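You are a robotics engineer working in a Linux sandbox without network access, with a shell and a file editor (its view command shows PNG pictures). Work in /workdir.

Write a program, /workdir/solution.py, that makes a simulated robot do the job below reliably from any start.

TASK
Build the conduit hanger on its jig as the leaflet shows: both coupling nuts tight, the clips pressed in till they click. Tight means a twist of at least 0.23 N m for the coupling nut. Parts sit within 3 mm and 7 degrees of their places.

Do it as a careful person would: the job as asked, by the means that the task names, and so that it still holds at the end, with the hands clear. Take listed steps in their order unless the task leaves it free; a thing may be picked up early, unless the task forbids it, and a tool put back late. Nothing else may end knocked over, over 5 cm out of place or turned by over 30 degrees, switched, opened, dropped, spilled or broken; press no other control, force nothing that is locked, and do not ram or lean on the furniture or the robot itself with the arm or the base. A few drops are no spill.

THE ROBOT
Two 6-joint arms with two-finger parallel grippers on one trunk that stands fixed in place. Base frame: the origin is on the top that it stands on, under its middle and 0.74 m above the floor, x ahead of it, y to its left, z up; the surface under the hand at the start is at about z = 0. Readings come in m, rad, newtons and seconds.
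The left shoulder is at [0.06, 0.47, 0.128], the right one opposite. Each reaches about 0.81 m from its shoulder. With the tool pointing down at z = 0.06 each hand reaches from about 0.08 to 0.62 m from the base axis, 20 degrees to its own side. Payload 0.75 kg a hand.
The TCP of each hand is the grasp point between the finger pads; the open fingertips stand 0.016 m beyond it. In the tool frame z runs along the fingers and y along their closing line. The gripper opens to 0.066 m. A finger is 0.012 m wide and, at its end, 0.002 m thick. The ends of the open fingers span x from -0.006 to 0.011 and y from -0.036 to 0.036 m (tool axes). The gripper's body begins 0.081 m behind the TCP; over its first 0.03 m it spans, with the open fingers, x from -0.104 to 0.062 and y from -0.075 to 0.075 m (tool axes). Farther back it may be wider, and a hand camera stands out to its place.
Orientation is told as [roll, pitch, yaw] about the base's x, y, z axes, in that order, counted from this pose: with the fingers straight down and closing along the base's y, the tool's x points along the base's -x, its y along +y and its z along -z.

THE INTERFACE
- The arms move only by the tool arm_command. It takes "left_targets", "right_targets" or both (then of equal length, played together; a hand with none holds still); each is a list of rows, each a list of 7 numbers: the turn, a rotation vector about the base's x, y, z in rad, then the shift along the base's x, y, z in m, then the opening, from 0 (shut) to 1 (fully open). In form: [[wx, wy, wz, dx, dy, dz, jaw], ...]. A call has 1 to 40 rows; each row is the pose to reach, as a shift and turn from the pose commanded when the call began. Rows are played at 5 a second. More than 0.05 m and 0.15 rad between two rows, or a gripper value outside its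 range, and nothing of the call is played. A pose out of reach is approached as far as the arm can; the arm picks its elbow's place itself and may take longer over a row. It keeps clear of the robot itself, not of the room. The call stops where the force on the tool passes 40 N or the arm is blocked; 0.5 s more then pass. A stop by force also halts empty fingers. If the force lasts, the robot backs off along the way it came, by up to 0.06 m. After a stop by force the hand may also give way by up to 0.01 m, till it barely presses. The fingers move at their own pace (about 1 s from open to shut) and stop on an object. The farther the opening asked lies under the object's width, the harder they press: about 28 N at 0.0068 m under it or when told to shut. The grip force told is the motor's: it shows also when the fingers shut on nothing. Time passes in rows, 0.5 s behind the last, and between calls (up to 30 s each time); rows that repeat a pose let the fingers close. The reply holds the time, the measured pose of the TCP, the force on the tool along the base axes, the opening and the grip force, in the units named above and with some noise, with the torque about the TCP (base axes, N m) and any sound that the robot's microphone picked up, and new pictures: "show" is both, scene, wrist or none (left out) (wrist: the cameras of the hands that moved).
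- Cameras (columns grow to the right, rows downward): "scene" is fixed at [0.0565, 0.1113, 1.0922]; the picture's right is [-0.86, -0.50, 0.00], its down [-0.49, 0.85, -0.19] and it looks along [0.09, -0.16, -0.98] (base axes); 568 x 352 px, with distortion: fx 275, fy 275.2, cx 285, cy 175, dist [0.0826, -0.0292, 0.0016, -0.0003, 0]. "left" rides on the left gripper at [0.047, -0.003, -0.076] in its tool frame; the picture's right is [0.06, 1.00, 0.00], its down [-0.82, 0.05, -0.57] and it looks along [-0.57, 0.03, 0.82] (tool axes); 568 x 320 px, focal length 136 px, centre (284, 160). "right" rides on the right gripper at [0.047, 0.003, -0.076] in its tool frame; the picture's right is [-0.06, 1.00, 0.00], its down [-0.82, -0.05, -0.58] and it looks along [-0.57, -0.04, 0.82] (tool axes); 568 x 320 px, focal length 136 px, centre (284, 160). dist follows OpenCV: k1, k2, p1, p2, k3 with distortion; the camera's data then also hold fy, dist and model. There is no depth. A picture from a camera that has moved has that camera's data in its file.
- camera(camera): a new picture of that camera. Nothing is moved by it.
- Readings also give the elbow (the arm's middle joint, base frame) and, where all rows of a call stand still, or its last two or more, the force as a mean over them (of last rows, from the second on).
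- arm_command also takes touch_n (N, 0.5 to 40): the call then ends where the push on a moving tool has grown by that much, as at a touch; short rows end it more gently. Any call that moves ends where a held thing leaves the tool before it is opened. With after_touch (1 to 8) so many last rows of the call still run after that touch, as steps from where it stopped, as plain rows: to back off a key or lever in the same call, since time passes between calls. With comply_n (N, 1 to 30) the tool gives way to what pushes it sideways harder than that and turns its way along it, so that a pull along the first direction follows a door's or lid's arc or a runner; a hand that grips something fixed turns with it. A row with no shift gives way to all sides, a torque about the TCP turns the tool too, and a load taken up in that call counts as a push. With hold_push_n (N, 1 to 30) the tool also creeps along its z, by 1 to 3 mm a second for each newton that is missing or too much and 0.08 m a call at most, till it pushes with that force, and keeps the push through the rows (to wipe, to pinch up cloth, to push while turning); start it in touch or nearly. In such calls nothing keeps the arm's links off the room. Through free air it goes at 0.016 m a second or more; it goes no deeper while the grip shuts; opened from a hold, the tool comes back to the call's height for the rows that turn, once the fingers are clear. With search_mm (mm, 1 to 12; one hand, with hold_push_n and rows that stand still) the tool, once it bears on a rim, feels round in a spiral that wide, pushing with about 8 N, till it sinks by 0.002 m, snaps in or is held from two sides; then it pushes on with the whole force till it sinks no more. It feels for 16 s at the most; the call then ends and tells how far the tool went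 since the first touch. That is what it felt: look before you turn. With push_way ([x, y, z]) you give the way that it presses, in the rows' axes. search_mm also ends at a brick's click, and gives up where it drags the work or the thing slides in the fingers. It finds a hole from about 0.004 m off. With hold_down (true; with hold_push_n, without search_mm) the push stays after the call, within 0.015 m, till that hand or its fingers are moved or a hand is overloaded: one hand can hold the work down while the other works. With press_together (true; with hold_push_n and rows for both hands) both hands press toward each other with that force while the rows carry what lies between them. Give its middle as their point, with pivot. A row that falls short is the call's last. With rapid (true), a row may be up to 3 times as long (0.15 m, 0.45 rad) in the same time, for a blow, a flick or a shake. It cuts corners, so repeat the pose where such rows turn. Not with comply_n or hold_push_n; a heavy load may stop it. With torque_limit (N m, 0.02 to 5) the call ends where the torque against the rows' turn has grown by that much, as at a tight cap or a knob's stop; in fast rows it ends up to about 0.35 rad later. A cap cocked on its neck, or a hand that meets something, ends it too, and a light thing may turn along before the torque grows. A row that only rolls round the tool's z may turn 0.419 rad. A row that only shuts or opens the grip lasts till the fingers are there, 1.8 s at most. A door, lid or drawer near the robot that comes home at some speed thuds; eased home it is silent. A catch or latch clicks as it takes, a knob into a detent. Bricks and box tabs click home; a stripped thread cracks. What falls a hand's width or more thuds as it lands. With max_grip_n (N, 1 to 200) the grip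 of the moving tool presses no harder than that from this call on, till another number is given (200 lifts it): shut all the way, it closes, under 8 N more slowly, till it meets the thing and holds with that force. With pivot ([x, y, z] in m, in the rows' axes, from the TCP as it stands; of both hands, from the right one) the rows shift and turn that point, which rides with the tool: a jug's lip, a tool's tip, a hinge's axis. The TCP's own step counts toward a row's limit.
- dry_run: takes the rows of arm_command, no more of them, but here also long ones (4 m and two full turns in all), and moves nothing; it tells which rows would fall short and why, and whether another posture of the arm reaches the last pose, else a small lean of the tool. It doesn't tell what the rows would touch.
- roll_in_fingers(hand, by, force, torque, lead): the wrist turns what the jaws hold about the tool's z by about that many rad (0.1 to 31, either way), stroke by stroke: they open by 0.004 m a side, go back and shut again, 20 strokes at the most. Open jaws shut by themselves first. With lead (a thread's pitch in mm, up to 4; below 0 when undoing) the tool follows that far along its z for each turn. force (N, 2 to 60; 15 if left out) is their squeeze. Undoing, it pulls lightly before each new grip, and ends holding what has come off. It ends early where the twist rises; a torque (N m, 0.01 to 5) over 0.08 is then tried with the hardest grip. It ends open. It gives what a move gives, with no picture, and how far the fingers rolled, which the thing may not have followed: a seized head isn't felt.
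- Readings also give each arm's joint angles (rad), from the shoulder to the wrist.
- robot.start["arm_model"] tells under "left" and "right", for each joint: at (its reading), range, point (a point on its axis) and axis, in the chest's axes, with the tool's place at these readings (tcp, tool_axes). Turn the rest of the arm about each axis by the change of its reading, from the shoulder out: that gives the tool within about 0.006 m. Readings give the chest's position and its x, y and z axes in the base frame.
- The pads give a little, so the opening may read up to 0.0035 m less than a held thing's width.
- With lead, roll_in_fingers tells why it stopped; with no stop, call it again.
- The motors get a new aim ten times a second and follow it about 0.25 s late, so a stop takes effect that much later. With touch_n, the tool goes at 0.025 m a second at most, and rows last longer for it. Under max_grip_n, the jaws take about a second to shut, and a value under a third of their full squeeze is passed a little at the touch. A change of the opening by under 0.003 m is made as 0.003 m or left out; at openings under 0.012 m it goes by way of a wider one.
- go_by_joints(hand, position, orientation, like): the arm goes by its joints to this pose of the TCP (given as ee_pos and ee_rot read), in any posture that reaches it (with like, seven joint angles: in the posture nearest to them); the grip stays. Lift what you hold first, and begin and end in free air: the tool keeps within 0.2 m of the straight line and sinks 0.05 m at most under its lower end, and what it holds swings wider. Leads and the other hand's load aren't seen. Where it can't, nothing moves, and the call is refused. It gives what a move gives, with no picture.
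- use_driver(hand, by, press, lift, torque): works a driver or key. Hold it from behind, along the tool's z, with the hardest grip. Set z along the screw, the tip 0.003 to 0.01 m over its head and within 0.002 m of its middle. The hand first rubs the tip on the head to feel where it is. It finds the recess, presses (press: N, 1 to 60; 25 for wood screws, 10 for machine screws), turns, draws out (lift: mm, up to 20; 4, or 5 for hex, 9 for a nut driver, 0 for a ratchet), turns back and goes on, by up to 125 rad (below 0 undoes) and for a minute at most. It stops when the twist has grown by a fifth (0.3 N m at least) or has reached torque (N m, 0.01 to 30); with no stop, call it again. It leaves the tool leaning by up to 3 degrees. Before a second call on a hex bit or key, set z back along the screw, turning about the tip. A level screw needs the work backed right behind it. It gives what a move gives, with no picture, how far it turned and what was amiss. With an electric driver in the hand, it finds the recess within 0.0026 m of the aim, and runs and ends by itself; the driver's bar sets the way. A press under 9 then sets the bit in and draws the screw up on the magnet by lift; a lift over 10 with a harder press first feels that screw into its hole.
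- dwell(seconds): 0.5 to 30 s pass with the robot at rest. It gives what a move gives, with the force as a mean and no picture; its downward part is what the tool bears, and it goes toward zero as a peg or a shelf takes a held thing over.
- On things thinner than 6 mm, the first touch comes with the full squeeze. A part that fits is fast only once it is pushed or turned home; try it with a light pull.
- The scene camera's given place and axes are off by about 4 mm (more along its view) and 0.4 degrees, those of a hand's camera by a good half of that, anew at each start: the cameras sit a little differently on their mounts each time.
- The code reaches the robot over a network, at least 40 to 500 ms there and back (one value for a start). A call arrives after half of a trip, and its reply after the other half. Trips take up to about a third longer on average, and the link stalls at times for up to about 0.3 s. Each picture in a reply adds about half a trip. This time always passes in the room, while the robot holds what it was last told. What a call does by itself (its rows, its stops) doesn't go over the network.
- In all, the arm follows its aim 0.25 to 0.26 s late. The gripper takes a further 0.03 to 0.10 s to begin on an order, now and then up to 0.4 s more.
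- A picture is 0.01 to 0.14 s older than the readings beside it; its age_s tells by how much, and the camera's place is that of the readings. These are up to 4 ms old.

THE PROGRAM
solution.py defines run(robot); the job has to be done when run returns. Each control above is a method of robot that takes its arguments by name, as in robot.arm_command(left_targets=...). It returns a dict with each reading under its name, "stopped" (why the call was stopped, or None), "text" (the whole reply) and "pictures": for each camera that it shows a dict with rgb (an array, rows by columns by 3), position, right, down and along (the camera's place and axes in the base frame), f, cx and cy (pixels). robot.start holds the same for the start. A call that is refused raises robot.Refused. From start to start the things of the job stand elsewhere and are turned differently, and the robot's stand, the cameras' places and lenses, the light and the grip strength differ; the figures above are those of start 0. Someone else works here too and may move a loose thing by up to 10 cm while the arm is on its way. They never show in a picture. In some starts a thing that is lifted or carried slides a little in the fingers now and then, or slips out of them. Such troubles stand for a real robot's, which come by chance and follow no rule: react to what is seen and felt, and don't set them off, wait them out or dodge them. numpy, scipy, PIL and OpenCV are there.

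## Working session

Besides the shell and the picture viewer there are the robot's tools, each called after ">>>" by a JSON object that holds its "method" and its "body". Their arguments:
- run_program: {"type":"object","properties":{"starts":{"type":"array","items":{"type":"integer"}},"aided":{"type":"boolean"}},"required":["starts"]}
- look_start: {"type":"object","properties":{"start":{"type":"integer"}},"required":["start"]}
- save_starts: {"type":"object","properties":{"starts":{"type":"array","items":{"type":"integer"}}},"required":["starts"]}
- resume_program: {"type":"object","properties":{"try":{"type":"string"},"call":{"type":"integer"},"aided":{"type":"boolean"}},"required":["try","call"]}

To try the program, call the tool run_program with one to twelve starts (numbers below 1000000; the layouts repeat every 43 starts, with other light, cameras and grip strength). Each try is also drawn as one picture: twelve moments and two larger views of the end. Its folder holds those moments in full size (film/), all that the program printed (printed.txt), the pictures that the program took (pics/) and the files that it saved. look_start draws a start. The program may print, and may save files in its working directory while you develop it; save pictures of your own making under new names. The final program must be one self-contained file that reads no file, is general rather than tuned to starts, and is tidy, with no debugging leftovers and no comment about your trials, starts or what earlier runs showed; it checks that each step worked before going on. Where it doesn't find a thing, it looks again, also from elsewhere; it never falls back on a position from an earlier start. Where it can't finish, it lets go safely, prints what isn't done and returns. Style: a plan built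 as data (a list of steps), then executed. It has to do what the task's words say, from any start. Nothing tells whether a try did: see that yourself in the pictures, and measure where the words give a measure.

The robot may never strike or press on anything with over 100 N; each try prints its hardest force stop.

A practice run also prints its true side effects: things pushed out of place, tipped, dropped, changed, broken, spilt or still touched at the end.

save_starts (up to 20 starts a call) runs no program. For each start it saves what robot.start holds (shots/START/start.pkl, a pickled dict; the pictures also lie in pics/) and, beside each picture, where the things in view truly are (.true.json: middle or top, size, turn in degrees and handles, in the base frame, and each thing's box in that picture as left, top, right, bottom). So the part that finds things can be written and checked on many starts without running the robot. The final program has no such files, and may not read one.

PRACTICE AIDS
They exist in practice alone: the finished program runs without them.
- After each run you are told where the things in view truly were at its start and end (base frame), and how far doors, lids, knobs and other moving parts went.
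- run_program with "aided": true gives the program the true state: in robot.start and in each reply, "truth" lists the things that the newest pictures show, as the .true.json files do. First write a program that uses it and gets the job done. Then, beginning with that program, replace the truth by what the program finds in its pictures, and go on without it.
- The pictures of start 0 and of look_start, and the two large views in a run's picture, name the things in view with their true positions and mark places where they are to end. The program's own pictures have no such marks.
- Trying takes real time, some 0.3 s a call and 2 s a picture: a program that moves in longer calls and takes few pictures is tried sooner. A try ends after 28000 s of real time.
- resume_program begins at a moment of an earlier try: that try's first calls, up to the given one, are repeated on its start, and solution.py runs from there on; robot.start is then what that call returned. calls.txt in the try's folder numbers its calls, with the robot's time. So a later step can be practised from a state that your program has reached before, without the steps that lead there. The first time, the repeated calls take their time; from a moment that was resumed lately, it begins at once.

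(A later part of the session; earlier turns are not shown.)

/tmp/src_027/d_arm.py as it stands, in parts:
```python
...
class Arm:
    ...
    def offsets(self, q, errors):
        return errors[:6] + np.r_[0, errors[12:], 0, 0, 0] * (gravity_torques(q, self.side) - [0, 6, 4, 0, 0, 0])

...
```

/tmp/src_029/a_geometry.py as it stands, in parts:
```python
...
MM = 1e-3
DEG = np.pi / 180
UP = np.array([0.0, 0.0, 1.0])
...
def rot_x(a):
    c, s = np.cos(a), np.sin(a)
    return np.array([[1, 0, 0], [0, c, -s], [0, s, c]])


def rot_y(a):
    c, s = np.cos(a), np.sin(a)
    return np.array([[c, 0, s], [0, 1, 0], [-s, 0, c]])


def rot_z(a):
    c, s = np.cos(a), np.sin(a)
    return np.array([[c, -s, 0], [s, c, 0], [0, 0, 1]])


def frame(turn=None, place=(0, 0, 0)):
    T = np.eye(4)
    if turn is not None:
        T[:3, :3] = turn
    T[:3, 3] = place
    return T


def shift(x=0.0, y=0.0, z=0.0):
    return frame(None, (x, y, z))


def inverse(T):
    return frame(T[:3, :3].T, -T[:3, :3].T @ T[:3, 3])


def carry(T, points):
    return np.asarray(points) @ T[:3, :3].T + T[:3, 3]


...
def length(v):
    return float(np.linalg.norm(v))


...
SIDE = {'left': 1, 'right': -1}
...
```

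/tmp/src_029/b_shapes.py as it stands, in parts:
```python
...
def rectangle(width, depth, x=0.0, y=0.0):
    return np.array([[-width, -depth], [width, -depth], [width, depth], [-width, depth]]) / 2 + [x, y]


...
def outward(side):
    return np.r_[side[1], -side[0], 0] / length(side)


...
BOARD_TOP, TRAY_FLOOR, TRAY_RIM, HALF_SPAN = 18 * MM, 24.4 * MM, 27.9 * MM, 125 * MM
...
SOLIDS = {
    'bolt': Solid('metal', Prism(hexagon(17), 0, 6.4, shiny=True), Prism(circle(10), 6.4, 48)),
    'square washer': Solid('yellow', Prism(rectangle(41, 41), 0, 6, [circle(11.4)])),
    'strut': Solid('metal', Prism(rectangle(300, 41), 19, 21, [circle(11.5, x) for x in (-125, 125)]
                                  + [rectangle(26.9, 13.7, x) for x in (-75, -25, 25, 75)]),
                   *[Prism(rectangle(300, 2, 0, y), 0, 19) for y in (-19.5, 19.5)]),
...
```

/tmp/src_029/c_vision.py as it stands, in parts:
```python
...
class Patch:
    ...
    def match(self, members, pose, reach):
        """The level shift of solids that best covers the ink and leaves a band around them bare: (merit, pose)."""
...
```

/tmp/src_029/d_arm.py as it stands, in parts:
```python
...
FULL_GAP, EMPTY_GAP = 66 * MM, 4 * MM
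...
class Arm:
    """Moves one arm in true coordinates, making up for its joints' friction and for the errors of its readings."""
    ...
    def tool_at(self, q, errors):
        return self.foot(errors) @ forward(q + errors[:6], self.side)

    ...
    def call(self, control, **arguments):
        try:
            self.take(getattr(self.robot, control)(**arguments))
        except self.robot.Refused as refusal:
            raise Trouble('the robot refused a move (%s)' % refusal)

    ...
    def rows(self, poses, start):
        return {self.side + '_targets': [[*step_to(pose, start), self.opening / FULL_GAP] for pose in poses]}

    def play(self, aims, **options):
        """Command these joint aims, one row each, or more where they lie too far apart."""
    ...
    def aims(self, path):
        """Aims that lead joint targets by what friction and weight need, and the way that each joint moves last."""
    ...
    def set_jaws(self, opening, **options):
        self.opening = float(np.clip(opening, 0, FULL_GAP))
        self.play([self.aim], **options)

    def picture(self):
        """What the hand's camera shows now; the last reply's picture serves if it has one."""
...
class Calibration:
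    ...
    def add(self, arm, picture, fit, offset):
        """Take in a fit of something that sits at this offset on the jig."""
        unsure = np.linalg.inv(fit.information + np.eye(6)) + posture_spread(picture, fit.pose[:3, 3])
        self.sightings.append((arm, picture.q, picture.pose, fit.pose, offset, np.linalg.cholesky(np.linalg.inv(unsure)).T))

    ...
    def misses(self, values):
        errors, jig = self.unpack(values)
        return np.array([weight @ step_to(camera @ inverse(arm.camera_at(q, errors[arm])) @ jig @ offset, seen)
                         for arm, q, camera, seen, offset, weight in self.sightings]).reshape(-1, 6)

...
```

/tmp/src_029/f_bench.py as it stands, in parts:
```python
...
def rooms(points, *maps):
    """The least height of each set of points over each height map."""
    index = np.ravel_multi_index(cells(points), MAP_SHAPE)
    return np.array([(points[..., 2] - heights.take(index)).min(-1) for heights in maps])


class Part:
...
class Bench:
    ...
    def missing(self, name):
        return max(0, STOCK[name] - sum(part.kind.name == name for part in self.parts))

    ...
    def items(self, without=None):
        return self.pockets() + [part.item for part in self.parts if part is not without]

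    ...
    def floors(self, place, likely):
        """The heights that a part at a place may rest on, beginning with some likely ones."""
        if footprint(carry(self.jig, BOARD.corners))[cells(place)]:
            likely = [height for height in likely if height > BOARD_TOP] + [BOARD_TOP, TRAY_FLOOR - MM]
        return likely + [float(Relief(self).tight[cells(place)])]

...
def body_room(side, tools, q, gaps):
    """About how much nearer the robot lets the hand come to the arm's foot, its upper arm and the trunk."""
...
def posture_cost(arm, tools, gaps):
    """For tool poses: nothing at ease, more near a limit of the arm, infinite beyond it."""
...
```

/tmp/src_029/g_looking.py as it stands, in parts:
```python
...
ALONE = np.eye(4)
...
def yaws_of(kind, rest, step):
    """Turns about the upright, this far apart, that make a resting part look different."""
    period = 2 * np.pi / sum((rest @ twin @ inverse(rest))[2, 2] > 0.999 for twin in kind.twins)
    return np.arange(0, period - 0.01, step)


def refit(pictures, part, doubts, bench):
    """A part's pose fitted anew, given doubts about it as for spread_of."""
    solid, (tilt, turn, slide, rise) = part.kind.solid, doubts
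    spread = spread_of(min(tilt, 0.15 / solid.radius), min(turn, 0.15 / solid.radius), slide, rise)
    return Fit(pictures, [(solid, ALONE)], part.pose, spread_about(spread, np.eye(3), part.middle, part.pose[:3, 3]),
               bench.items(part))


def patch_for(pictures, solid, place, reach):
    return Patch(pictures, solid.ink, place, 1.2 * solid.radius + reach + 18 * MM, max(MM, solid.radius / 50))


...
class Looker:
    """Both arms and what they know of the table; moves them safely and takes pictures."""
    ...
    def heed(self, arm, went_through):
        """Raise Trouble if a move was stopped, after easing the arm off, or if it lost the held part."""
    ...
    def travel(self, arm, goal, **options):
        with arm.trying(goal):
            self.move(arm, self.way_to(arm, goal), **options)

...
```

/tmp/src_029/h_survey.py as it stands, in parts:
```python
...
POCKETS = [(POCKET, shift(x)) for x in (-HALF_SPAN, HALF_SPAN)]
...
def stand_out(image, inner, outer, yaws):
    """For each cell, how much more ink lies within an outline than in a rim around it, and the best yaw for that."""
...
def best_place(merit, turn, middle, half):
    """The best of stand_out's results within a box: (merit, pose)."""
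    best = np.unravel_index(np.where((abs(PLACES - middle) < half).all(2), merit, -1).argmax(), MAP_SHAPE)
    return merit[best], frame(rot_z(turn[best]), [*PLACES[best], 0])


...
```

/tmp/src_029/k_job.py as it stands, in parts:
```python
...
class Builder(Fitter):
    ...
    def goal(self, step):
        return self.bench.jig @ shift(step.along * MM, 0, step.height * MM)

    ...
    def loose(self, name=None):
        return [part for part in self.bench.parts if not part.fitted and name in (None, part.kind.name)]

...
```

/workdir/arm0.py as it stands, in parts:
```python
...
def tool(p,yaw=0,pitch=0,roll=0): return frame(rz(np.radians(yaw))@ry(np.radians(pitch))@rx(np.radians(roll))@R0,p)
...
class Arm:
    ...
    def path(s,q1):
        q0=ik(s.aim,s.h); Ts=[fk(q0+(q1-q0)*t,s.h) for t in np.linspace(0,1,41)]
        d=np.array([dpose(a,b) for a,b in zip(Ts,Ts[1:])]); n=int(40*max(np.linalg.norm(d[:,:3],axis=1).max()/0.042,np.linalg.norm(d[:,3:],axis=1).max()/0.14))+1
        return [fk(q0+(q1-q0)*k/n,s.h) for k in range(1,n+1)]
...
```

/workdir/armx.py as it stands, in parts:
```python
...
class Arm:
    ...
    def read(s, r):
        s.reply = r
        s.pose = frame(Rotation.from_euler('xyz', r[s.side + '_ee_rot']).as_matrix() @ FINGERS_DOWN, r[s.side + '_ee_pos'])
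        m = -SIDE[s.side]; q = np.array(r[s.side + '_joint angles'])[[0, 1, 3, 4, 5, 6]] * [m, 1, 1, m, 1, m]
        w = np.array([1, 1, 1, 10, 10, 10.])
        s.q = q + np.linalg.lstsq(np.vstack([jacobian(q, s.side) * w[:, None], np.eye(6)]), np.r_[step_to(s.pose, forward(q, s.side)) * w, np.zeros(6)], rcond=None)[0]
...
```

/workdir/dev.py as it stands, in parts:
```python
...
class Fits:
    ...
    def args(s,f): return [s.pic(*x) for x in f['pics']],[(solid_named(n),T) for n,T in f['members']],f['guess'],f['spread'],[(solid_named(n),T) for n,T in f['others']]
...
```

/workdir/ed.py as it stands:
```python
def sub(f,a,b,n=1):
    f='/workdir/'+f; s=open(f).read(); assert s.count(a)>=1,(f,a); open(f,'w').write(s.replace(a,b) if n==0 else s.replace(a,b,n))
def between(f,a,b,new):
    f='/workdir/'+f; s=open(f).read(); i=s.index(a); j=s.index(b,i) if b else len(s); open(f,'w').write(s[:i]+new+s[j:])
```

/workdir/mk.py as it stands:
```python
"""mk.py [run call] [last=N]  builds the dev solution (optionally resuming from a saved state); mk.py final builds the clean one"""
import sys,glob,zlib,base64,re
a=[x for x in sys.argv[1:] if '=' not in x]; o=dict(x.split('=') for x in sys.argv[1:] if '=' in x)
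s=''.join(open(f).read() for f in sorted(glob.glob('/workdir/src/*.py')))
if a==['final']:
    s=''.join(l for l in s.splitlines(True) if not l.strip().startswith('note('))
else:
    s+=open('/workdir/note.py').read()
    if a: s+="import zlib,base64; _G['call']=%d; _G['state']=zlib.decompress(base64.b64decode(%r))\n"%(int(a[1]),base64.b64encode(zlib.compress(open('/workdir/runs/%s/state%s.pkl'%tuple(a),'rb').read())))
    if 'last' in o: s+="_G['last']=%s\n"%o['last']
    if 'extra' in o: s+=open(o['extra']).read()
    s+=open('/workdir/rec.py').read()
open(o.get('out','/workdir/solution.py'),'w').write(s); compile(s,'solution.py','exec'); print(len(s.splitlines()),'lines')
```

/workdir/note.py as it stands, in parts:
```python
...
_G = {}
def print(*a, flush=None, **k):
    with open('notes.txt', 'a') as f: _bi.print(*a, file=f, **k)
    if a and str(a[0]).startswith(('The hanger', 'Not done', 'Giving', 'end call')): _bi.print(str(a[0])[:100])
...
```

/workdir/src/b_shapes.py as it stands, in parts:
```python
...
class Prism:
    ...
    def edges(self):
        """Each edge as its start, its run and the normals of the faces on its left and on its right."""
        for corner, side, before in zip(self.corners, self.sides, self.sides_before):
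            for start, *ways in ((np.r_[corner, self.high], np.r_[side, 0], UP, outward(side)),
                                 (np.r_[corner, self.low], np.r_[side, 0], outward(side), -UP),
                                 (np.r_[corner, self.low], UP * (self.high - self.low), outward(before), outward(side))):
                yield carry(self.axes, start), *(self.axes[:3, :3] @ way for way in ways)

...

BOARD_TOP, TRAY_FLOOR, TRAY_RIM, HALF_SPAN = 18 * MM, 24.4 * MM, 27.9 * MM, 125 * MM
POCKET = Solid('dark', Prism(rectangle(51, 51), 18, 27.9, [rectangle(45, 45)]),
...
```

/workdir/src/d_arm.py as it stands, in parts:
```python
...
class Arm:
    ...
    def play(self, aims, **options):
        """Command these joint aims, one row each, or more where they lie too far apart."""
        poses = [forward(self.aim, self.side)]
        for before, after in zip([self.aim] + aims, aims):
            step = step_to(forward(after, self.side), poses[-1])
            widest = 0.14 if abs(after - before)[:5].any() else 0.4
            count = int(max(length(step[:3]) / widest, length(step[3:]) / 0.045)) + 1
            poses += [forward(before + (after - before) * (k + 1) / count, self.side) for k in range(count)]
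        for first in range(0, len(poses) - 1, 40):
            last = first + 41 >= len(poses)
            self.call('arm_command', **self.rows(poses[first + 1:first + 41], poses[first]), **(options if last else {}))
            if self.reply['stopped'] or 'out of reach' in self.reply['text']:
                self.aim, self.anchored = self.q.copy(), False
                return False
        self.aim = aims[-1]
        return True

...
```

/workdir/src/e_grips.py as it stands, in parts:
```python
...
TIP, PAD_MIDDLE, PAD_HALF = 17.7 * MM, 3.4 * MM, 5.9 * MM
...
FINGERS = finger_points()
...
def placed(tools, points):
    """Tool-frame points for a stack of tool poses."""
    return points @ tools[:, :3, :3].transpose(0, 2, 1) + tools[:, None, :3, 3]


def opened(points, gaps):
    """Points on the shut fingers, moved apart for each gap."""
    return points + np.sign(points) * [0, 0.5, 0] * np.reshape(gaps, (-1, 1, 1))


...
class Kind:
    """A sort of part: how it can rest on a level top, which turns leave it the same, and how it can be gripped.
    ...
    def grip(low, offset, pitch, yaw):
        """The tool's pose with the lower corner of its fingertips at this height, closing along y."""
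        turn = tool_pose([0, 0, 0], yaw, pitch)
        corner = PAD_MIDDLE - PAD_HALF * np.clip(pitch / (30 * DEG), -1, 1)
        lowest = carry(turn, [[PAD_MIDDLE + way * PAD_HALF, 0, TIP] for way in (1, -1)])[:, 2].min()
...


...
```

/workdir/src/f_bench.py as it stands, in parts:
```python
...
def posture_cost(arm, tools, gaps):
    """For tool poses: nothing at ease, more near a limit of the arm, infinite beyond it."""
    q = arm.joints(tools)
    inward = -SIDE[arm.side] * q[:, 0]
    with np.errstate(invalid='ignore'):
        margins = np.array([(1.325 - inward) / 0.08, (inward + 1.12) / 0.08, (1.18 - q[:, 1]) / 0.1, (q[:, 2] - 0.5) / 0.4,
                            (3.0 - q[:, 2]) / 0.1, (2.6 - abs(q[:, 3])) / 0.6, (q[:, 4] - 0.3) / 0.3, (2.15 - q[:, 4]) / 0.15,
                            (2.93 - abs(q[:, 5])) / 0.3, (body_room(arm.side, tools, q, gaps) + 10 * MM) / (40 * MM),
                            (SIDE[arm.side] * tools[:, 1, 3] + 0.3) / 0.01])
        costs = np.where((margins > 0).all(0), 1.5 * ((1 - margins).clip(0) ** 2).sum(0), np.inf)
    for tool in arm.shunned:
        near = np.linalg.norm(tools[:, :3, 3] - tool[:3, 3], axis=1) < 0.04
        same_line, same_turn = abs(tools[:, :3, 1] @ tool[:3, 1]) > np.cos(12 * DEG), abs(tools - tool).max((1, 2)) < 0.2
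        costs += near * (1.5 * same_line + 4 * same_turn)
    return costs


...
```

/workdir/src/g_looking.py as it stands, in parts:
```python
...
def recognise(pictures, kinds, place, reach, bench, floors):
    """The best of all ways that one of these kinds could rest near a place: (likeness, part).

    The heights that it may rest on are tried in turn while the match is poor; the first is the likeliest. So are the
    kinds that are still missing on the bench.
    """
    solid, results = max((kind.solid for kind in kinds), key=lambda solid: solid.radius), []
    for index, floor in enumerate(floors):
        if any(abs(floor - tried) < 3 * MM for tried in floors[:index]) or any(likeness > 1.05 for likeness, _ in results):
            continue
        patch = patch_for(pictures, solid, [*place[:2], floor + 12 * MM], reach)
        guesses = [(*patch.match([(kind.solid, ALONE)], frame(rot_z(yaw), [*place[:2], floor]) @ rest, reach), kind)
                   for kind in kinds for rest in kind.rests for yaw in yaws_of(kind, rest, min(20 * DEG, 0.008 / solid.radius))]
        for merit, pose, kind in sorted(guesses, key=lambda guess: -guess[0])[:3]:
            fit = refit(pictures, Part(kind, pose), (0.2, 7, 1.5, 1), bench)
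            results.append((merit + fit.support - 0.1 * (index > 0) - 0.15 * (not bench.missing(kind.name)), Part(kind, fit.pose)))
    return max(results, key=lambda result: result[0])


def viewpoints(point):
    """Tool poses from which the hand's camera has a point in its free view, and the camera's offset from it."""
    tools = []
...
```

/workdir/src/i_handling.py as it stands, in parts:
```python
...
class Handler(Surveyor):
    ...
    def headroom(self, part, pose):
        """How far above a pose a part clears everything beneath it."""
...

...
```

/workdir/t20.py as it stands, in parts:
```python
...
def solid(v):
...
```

```bash
cd /workdir; sed -n 1,60p src/a_geometry.py; python mk.py final out=/tmp/final.py; awk 'length>120{print FILENAME": "FNR": "length}' /tmp/final.py | wc -l; awk 'length>124{print FNR": "$0}' /tmp/final.py; cat rec.py; python - <<'E'
import ast,re,collections
s=open('/tmp/final.py').read(); t=ast.parse(s)
names=collections.Counter(re.findall(r'[A-Za-z_]\w*',s))
defs=set()
for n in ast.walk(t):
    if isinstance(n,(ast.FunctionDef,ast.ClassDef)): defs.add(n.name)
    if isinstance(n,ast.Name) and isinstance(n.ctx,ast.Store): defs.add(n.id)
    if isinstance(n,ast.Attribute) and isinstance(n.ctx,ast.Store): defs.add(n.attr)
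    if isinstance(n,ast.arg): defs.add(n.arg)
    if isinstance(n,ast.alias): defs.add(n.asname or n.name)
print([d for d in defs if names[d]<2])
for f in ast.walk(t):
    if isinstance(f,ast.FunctionDef):
        st={n.id for n in ast.walk(f) if isinstance(n,ast.Name) and isinstance(n.ctx,ast.Store)}|{a.arg for a in f.args.args}
        ld={n.id for n in ast.walk(f) if isinstance(n,ast.Name) and isinstance(n.ctx,ast.Load)}
        if st-ld-{'_','self'}: print(f.name,st-ld-{'_','self'})
st={n.attr for n in ast.walk(t) if isinstance(n,ast.Attribute) and isinstance(n.ctx,ast.Store)}; ld={n.attr for n in ast.walk(t) if isinstance(n,ast.Attribute) and isinstance(n.ctx,ast.Load)}
print(st-ld)
E
```

```text
"""Builds the conduit hanger on its jig with two arms, guided by the hand cameras."""
import collections
import contextlib
import copy
import itertools

import cv2
import numpy as np
from scipy import fft, ndimage
from scipy.optimize import least_squares
from scipy.spatial import cKDTree
from scipy.spatial.transform import Rotation

MM = 1e-3
DEG = np.pi / 180
UP = np.array([0.0, 0.0, 1.0])


class Trouble(Exception):
    """A step did not work out; the caller may look again and retry."""


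# ---------------------------------------------------------------- rigid motions

def rot_x(a):
    c, s = np.cos(a), np.sin(a)
    return np.array([[1, 0, 0], [0, c, -s], [0, s, c]])


def rot_y(a):
    c, s = np.cos(a), np.sin(a)
    return np.array([[c, 0, s], [0, 1, 0], [-s, 0, c]])


def rot_z(a):
    c, s = np.cos(a), np.sin(a)
    return np.array([[c, -s, 0], [s, c, 0], [0, 0, 1]])


def frame(turn=None, place=(0, 0, 0)):
    T = np.eye(4)
    if turn is not None:
        T[:3, :3] = turn
    T[:3, 3] = place
    return T


def shift(x=0.0, y=0.0, z=0.0):
    return frame(None, (x, y, z))


def inverse(T):
    return frame(T[:3, :3].T, -T[:3, :3].T @ T[:3, 3])


def carry(T, points):
    return np.asarray(points) @ T[:3, :3].T + T[:3, 3]


def nudged(T, step):
2208 lines
29
745:         return self.play([self.aim + np.r_[np.zeros(5), angle * min(1, (k + 1) / count)] for k in range(count + 2)], **options)
802:         return sum(sighting[0] is arm and length(miss) < 5 for sighting, miss in zip(self.sightings, self.misses(self.values)))
873:         grips = [(inverse(self.rests[pinch[0]]) @ frame(rot_z(pinch[1] * DEG)) @ self.grip(pinch[3] * MM, pinch[4] * MM, pitch, yaw),
1093:                             (3.0 - q[:, 2]) / 0.1, (2.6 - abs(q[:, 3])) / 0.6, (q[:, 4] - 0.3) / 0.3, (2.15 - q[:, 4]) / 0.15,
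1284:                    for kind in kinds for rest in kind.rests for yaw in yaws_of(kind, rest, min(20 * DEG, 0.008 / solid.radius))]
1287:             results.append((merit + fit.support - 0.1 * (index > 0) - 0.15 * (not bench.missing(kind.name)), Part(kind, fit.pose)))
1347:         costs = posture_cost(arm, tools, FULL_GAP) + 12 * distances + 5 * (distances < nearest) + 3 * (0.85 - ways[:, 2]).clip(0)
1455:     merit, pose = best_place(*stand_out(light, rails, rectangle(212, 56), np.radians(np.arange(0, 180, 1.5))), [0.32, 0], [0.3, 0.55])
1905:         self.travel(arm, shift(z=max(self.headroom(part, target), entry) + 12 * MM) @ target @ inverse(arm.grasp), show='wrist')
2122:             covered = any(later.height > step.height and abs(later.along - step.along) * MM < max(part.kind.reach, other.kind.reach)


class Recorder:
    def __init__(s, robot, n=0): s.r=robot; s.start=robot.start; s.Refused=robot.Refused; s.f=open('log.pkl','wb'); s.n=n; s.truth=[]; s.time=0; s.put('start',{},robot.start)
    def put(s,name,k,r):
        s.time=r.get('time_s',s.time)
        if r['pictures']: s.truth=r.get('truth',[])
        for l in r.get('text','').split('\n'):
            if l.startswith(('heard','stopped')): print('{#%d %s}'%(s.n,l[:150]),end=' ')
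        r=dict(r); r['pictures']={c:{**p,'rgb':cv2.imencode('.png',p['rgb'],[cv2.IMWRITE_PNG_COMPRESSION,1])[1]} for c,p in r['pictures'].items()}
        _pk.dump((name,k,r),s.f); s.f.flush()
    def __getattr__(s,name):
        def call(**k):
            s.n+=1
            try: r=getattr(s.r,name)(**k)
            except s.r.Refused as e: s.put(name,k,{'refused':str(e),'pictures':{}}); raise
            s.put(name,k,r); return r
        return call
_run=run
def run(robot):
    r=_G['robot']=Recorder(robot,_G.get('call',0))
    if 'state' in _G:
        h=_restore(r,_G['state']); h.survey=h.make_room=lambda:None; globals()['Builder']=lambda robot:h
    try: _run(r)
    except SystemExit: pass
    import resource; print('end call %d t %.0f cpu %.0f MB %d'%(r.n,r.time,_tm.process_time(),resource.getrusage(0).ru_maxrss/1024))
['TRAY_RIM']
{'spread'}
```

```bash
cd /workdir; for f in src/*.py; do awk -v f=$f 'length>120 && $0 !~ /^ *note\(/{print f":"FNR": "$0}' $f; done; grep -n "\.spread\b" src/*
```

```text
src/b_shapes.py:46:                                  (np.r_[corner, self.low], UP * (self.high - self.low), outward(before), outward(side))):
src/c_vision.py:190:             cells = ((steps @ self.slopes[rows].T + self.reach) / self.STEP + 1.5).astype(int).clip(0, gain.shape[1] - 1)
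src/c_vision.py:202:         seen = self.offsets[k] + self.STEP * np.clip((before - after) / np.minimum(2 * (before - 2 * top + after), -1e-6),
src/d_arm.py:112:             self.call('arm_command', **self.rows(poses[first + 1:first + 41], poses[first]), **(options if last else {}))
src/d_arm.py:175:         return self.play([self.aim + np.r_[np.zeros(5), angle * min(1, (k + 1) / count)] for k in range(count + 2)], **options)
src/d_arm.py:205:         self.sightings.append((arm, picture.q, picture.pose, fit.pose, offset, np.linalg.cholesky(np.linalg.inv(unsure)).T))
src/d_arm.py:216:         """Wild sightings count for little; straight ahead of the shoulder the fingertips lie about where they are read."""
src/d_arm.py:232:         return sum(sighting[0] is arm and length(miss) < 5 for sighting, miss in zip(self.sightings, self.misses(self.values)))
src/e_grips.py:58:         self.name, self.solid, self.threaded, self.floor, self.yaw_doubt = name, SOLIDS[name], threaded, floor, yaw_doubt
src/e_grips.py:66:         grips = [(inverse(self.rests[pinch[0]]) @ frame(rot_z(pinch[1] * DEG)) @ self.grip(pinch[3] * MM, pinch[4] * MM, pitch, yaw),
src/e_grips.py:102:     return Kind(name, [np.eye(3), rot_y(np.pi / 2) @ rot_z(np.pi / 2), rot_y(np.pi / 2), rot_x(np.pi), rot_x(55 * DEG)], 2,
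src/f_bench.py:83:         fingers = rooms(placed(tools, opened(FINGERS, gaps)), self.tight, self.roomy, self.doubtful, self.holder) < 0.7 * MM
src/f_bench.py:155:     distances = [np.maximum(out, 0.25 * out + balls[..., 2] - 0.095), np.linalg.norm(near - along * upper, axis=2) - 0.055,
src/f_bench.py:165:         margins = np.array([(1.325 - inward) / 0.08, (inward + 1.12) / 0.08, (1.18 - q[:, 1]) / 0.1, (q[:, 2] - 0.5) / 0.4,
src/f_bench.py:166:                             (3.0 - q[:, 2]) / 0.1, (2.6 - abs(q[:, 3])) / 0.6, (q[:, 4] - 0.3) / 0.3, (2.15 - q[:, 4]) / 0.15,
src/f_bench.py:172:         same_line, same_turn = abs(tools[:, :3, 1] @ tool[:3, 1]) > np.cos(12 * DEG), abs(tools - tool).max((1, 2)) < 0.2
src/f_bench.py:309:             costs.append(6 * max(0, 1 - (TIP - max(one[2], other[2])) / (5 * MM)) + length((one - other)[::2]) / (4 * MM)
src/g_looking.py:36:         if any(abs(floor - tried) < 3 * MM for tried in floors[:index]) or any(likeness > 1.05 for likeness, _ in results):
src/g_looking.py:40:                    for kind in kinds for rest in kind.rests for yaw in yaws_of(kind, rest, min(20 * DEG, 0.008 / solid.radius))]
src/g_looking.py:43:             results.append((merit + fit.support - 0.1 * (index > 0) - 0.15 * (not bench.missing(kind.name)), Part(kind, fit.pose)))
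src/g_looking.py:103:         costs = posture_cost(arm, tools, FULL_GAP) + 12 * distances + 5 * (distances < nearest) + 3 * (0.85 - ways[:, 2]).clip(0)
src/g_looking.py:109:         costs[some] += (relief.cost(shift(z=-18 * MM) @ tools[some], FULL_GAP) + 3 * (rooms(sights, relief.tight)[0] < 0)
src/h_survey.py:51:     return max((patch.match(POCKETS, frame(rot_z(yaw), [0.27, 0, 0]), 0.26) for yaw in np.radians(np.arange(-180, 0, 6))),
src/h_survey.py:74:     merit, pose = best_place(*stand_out(paper, inner, outer, np.radians(np.arange(-30, 31, 1.5))), [0.65, 0], [0.2, 0.35])
src/h_survey.py:85:     merit, pose = best_place(*stand_out(light, rails, rectangle(212, 56), np.radians(np.arange(0, 180, 1.5))), [0.32, 0], [0.3, 0.55])
src/i_handling.py:179:         """Leave the held part on the table: at a planned pose if nothing is in the way there, else wherever it suits."""
src/j_fitting.py:56:         self.travel(arm, shift(z=max(self.headroom(part, target), entry) + 12 * MM) @ target @ inverse(arm.grasp), show='wrist')
src/k_job.py:75:         part = min(self.loose(step.part), key=lambda part: length(part.middle - self.goal(step)[:3, 3]) + 0.1 * part.tries)
src/k_job.py:94:             covered = any(later.height > step.height and abs(later.along - step.along) * MM < max(part.kind.reach, other.kind.reach)
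src/c_vision.py:232:        self.spread = np.linalg.inv(self.information + np.linalg.inv(spread))
```

```bash
cd /workdir; cp -r src /tmp/src_030; cat > /tmp/e2.py <<'E'
import sys; sys.path.insert(0,'/workdir')
from ed import *
B,C,D,E_,F,G,H,I,J,K=['src/%s.py'%n for n in 'b_shapes c_vision d_arm e_grips f_bench g_looking h_survey i_handling j_fitting k_job'.split()]
sub(B,"""            for start, *ways in ((np.r_[corner, self.high], np.r_[side, 0], UP, outward(side)),
                                 (np.r_[corner, self.low], np.r_[side, 0], outward(side), -UP),
                                 (np.r_[corner, self.low], UP * (self.high - self.low), outward(before), outward(side))):
""","""            foot, head, run = np.r_[corner, self.low], np.r_[corner, self.high], np.r_[side, 0]
            for start, *ways in ((head, run, UP, outward(side)), (foot, run, outward(side), -UP),
                                 (foot, head - foot, outward(before), outward(side))):
""")
sub(B,"BOARD_TOP, TRAY_FLOOR, TRAY_RIM, HALF_SPAN = 18 * MM, 24.4 * MM, 27.9 * MM, 125 * MM","BOARD_TOP, TRAY_FLOOR, HALF_SPAN = 18 * MM, 24.4 * MM, 125 * MM")
sub(C,"""            cells = ((steps @ self.slopes[rows].T + self.reach) / self.STEP + 1.5).astype(int).clip(0, gain.shape[1] - 1)
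            merit = gain[np.arange(len(rows)), cells].sum(1) -""","""            bins = ((steps @ self.slopes[rows].T + self.reach) / self.STEP + 1.5).astype(int).clip(0, gain.shape[1] - 1)
            merit = gain[np.arange(len(rows)), bins].sum(1) -""")
sub(C,"""        seen = self.offsets[k] + self.STEP * np.clip((before - after) / np.minimum(2 * (before - 2 * top + after), -1e-6),
                                                     -0.5, 0.5)
""","""        bend = np.minimum(before - 2 * top + after, -5e-7)
        seen = self.offsets[k] + self.STEP * np.clip((before - after) / (2 * bend), -0.5, 0.5)
""")
sub(C,"        self.spread = np.linalg.inv(self.information + np.linalg.inv(spread))\n","")
sub(D,"""            last = first + 41 >= len(poses)
            self.call('arm_command', **self.rows(poses[first + 1:first + 41], poses[first]), **(options if last else {}))
""","""            rows = self.rows(poses[first + 1:first + 41], poses[first])
            self.call('arm_command', **rows, **(options if first + 41 >= len(poses) else {}))
""")
sub(D,"""        return self.play([self.aim + np.r_[np.zeros(5), angle * min(1, (k + 1) / count)] for k in range(count + 2)], **options)
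""","""        angles = [angle * min(1, (k + 1) / count) for k in range(count + 2)]
        return self.play([self.aim + np.r_[np.zeros(5), each] for each in angles], **options)
""")
sub(D,"""        self.sightings.append((arm, picture.q, picture.pose, fit.pose, offset, np.linalg.cholesky(np.linalg.inv(unsure)).T))
""","""        weight = np.linalg.cholesky(np.linalg.inv(unsure)).T
        self.sightings.append((arm, picture.q, picture.pose, fit.pose, offset, weight))
""")
sub(D,"Wild sightings count for little; straight ahead of the shoulder the fingertips lie about where they are read.","Wild sightings count for little; straight ahead of the shoulder the fingertips lie about as read.")
sub(D,"""        return sum(sighting[0] is arm and length(miss) < 5 for sighting, miss in zip(self.sightings, self.misses(self.values)))
""","""        misses = self.misses(self.values)
        return sum(sighting[0] is arm and length(miss) < 5 for sighting, miss in zip(self.sightings, misses))
""")
sub(E_,"""        self.name, self.solid, self.threaded, self.floor, self.yaw_doubt = name, SOLIDS[name], threaded, floor, yaw_doubt
""","""        self.name, self.solid = name, SOLIDS[name]
        self.threaded, self.floor, self.yaw_doubt = threaded, floor, yaw_doubt
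""")
sub(E_,"""        grips = [(inverse(self.rests[pinch[0]]) @ frame(rot_z(pinch[1] * DEG)) @ self.grip(pinch[3] * MM, pinch[4] * MM, pitch, yaw),
                  pinch[2] * MM, pinch[5], pinch[0] if pinch in skewed else -1)
                 for pinch in pinches + skewed if pinch[2] < 59 for pitch in PITCHES for yaw in (0, np.pi)]
""","""        grips = [(inverse(self.rests[rest]) @ frame(rot_z(turn * DEG)) @ self.grip(low * MM, offset * MM, pitch, yaw),
                  width * MM, cost, rest if index >= len(pinches) else -1)
                 for index, (rest, turn, width, low, offset, cost) in enumerate(pinches + skewed) if width < 59
                 for pitch in PITCHES for yaw in (0, np.pi)]
""")
sub(E_,"""    return Kind(name, [np.eye(3), rot_y(np.pi / 2) @ rot_z(np.pi / 2), rot_y(np.pi / 2), rot_x(np.pi), rot_x(55 * DEG)], 2,
""","""    rests = [np.eye(3), rot_y(np.pi / 2) @ rot_z(np.pi / 2), rot_y(np.pi / 2), rot_x(np.pi), rot_x(55 * DEG)]
    return Kind(name, rests, 2,
""")
sub(F,"""        fingers = rooms(placed(tools, opened(FINGERS, gaps)), self.tight, self.roomy, self.doubtful, self.holder) < 0.7 * MM
""","""        points = placed(tools, opened(FINGERS, gaps))
        fingers = rooms(points, self.tight, self.roomy, self.doubtful, self.holder) < 0.7 * MM
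""")
sub(F,"""    distances = [np.maximum(out, 0.25 * out + balls[..., 2] - 0.095), np.linalg.norm(near - along * upper, axis=2) - 0.055,
                 np.linalg.norm(balls[..., :2], axis=2) - 0.059]
""","""    distances = [np.maximum(out, 0.25 * out + balls[..., 2] - 0.095),
                 np.linalg.norm(near - along * upper, axis=2) - 0.055,
                 np.linalg.norm(balls[..., :2], axis=2) - 0.059]
""")
between(F,"        margins = np.array([(1.325","        costs = np.where((margins","""        margins = np.array([(1.325 - inward) / 0.08, (inward + 1.12) / 0.08, (1.18 - q[:, 1]) / 0.1,
                            (q[:, 2] - 0.5) / 0.4, (3.0 - q[:, 2]) / 0.1, (2.6 - abs(q[:, 3])) / 0.6,
                            (q[:, 4] - 0.3) / 0.3, (2.15 - q[:, 4]) / 0.15, (2.93 - abs(q[:, 5])) / 0.3,
                            (body_room(arm.side, tools, q, gaps) + 10 * MM) / (40 * MM),
                            (SIDE[arm.side] * tools[:, 1, 3] + 0.3) / 0.01])
""")
sub(F,"""        same_line, same_turn = abs(tools[:, :3, 1] @ tool[:3, 1]) > np.cos(12 * DEG), abs(tools - tool).max((1, 2)) < 0.2
""","""        same_line = abs(tools[:, :3, 1] @ tool[:3, 1]) > np.cos(12 * DEG)
        same_turn = abs(tools - tool).max((1, 2)) < 0.2
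""")
sub(F,"""            costs.append(6 * max(0, 1 - (TIP - max(one[2], other[2])) / (5 * MM)) + length((one - other)[::2]) / (4 * MM)
                         + length((carry(tool, (one + other) / 2) - part.middle)[:2]) / (10 * MM) + abs(pitch) / 2)
""","""            depth, skew = TIP - max(one[2], other[2]), length((one - other)[::2])
            lever = length((carry(tool, (one + other) / 2) - part.middle)[:2])
            costs.append(6 * max(0, 1 - depth / (5 * MM)) + skew / (4 * MM) + lever / (10 * MM) + abs(pitch) / 2)
""")
between(G,"    solid, results = max(","    return max(results","""    solid, results = max((kind.solid for kind in kinds), key=lambda solid: solid.radius), []
    step = min(20 * DEG, 0.008 / solid.radius)
    for index, floor in enumerate(floors):
        if any(likeness > 1.05 for likeness, _ in results):
            break
        if any(abs(floor - tried) < 3 * MM for tried in floors[:index]):
            continue
        patch = patch_for(pictures, solid, [*place[:2], floor + 12 * MM], reach)
        guesses = [(*patch.match([(kind.solid, ALONE)], frame(rot_z(yaw), [*place[:2], floor]) @ rest, reach), kind)
                   for kind in kinds for rest in kind.rests for yaw in yaws_of(kind, rest, step)]
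        for merit, pose, kind in sorted(guesses, key=lambda guess: -guess[0])[:3]:
            fit = refit(pictures, Part(kind, pose), (0.2, 7, 1.5, 1), bench)
            doubt = 0.1 * (index > 0) + 0.15 * (not bench.missing(kind.name))
            results.append((merit + fit.support - doubt, Part(kind, fit.pose)))
""")
sub(G,"""        costs = posture_cost(arm, tools, FULL_GAP) + 12 * distances + 5 * (distances < nearest) + 3 * (0.85 - ways[:, 2]).clip(0)
""","""        costs = (posture_cost(arm, tools, FULL_GAP) + 12 * distances + 5 * (distances < nearest)
                 + 3 * (0.85 - ways[:, 2]).clip(0))
""")
sub(G,"""        costs[some] += (relief.cost(shift(z=-18 * MM) @ tools[some], FULL_GAP) + 3 * (rooms(sights, relief.tight)[0] < 0)
""","""        hidden = rooms(sights, relief.tight)[0] < 0
        costs[some] += (relief.cost(shift(z=-18 * MM) @ tools[some], FULL_GAP) + 3 * hidden
""")
sub(H,"""    return max((patch.match(POCKETS, frame(rot_z(yaw), [0.27, 0, 0]), 0.26) for yaw in np.radians(np.arange(-180, 0, 6))),
               key=lambda guess: guess[0])
""","""    guesses = [patch.match(POCKETS, frame(rot_z(yaw * DEG), [0.27, 0, 0]), 0.26) for yaw in range(-180, 0, 6)]
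    return max(guesses, key=lambda guess: guess[0])
""")
sub(H,"""    merit, pose = best_place(*stand_out(paper, inner, outer, np.radians(np.arange(-30, 31, 1.5))), [0.65, 0], [0.2, 0.35])
""","""    yaws = np.radians(np.arange(-30, 31, 1.5))
    merit, pose = best_place(*stand_out(paper, inner, outer, yaws), [0.65, 0], [0.2, 0.35])
""")
sub(H,"""    merit, pose = best_place(*stand_out(light, rails, rectangle(212, 56), np.radians(np.arange(0, 180, 1.5))), [0.32, 0], [0.3, 0.55])
""","""    yaws = np.radians(np.arange(0, 180, 1.5))
    merit, pose = best_place(*stand_out(light, rails, rectangle(212, 56), yaws), [0.32, 0], [0.3, 0.55])
""")
sub(I,"Leave the held part on the table: at a planned pose if nothing is in the way there, else wherever it suits.","Leave the held part on the table: at a planned pose, or without one wherever it suits.")
sub(J,"""        self.travel(arm, shift(z=max(self.headroom(part, target), entry) + 12 * MM) @ target @ inverse(arm.grasp), show='wrist')
""","""        above = shift(z=max(self.headroom(part, target), entry) + 12 * MM) @ target
        self.travel(arm, above @ inverse(arm.grasp), show='wrist')
""")
sub(K,"""        part = min(self.loose(step.part), key=lambda part: length(part.middle - self.goal(step)[:3, 3]) + 0.1 * part.tries)
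""","""        place = self.goal(step)[:3, 3]
        part = min(self.loose(step.part), key=lambda part: length(part.middle - place) + 0.1 * part.tries)
""")
sub(K,"""            covered = any(later.height > step.height and abs(later.along - step.along) * MM < max(part.kind.reach, other.kind.reach)
                          for later, other in self.done.items())
""","""            covered = any(abs(later.along - step.along) * MM < max(part.kind.reach, other.kind.reach)
                          for later, other in self.done.items() if later.height > step.height)
""")
E
python /tmp/e2.py; for f in src/*.py; do awk -v f=$f 'length>120 && $0 !~ /^ *note\(/{print f":"FNR": "$0}' $f; done
cat > /tmp/cmp.py <<'E'
import glob,numpy as np
def load(d):
    g={}; 
    for f in sorted(glob.glob(d+'/*.py')): exec(compile(open(f).read(),f,'exec'),g)
    return g
a,b=load('/tmp/src_030'),load('/workdir/src')
for n in a['KINDS']:
    x,y=a['KINDS'][n],b['KINDS'][n]; print(n,all(np.allclose(getattr(x,k),getattr(y,k)) for k in('grips','widths','costs','only_rest','finishing')),np.allclose(x.solid.points,y.solid.points))
E
python /tmp/cmp.py
```

```text
bolt True True
square washer True True
strut True True
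saddle washer True True
coupling nut True True
small clip True True
large clip True True
```

```bash
cd /workdir; cat > chaos.py <<'E'
# practice only: lets go of carried parts on purpose, to exercise the recovery
MOST_TRIES = 11
_rng, _move = np.random.default_rng(), Looker.move
_ODDS = {'strut': 0.45, 'coupling nut': 0.16, 'bolt': 0.15, 'saddle washer': 0.15, 'square washer': 0.12}
def _chaos(self, arm, path, **options):
    part, drops = arm.held, _G.setdefault('drops', [])
    if part and arm.opening == 0 and arm.gap > EMPTY_GAP and len(path) > 3 and options.get('show') and drops.count(part.kind.name) < 1 + ('nut' in part.kind.name) and len(drops) < 5:
        at = np.array([carry(inverse(self.bench.jig), arm.tool_at(q, arm.errors)[:3, 3]) for q in path])
        over = np.nonzero((abs(at[:, 0]) < 0.2) & (abs(at[:, 1]) < 0.07))[0]
        if _rng.random() < _ODDS.get(part.kind.name, 0.1) * (1.5 if len(over) else 0.5):
            k = max(0, int(_rng.choice(over) if len(over) and _rng.random() < 0.8 else _rng.integers(len(path))) - 1)
            drops.append(part.kind.name); aims = arm.aims(path)[0]; aims = (aims + aims[-1:] * 3)[:k + 3]
            if k > 20: arm.play(aims[:k - 20]); aims = aims[k - 20:]
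            def rows(poses, start):
                out = Arm.rows(arm, poses, start)
                for row in out[arm.side + '_targets'][-3:]: row[6] = min(1, (arm.gap + 9 * MM) / FULL_GAP)
                return out
            arm.rows = rows; arm.play(aims); del arm.rows
            arm.set_jaws(0); print('{#%d CHAOS %s at %s jig %s gap %.1f}' % (_G['robot'].n, part.kind.name, arm.pose[:3, 3] * 1e3, carry(inverse(self.bench.jig), arm.pose[:3, 3])[:2] * 1e3, arm.gap * 1e3), end=' ')
            arm.aim, arm.anchored = arm.q.copy(), False; arm.reply['stopped'] = 'forced drop'
            self.heed(arm, False)
    _move(self, arm, path, **options)
Looker.move = _chaos
E
python mk.py extra=chaos.py
```

```text
2341 lines
```

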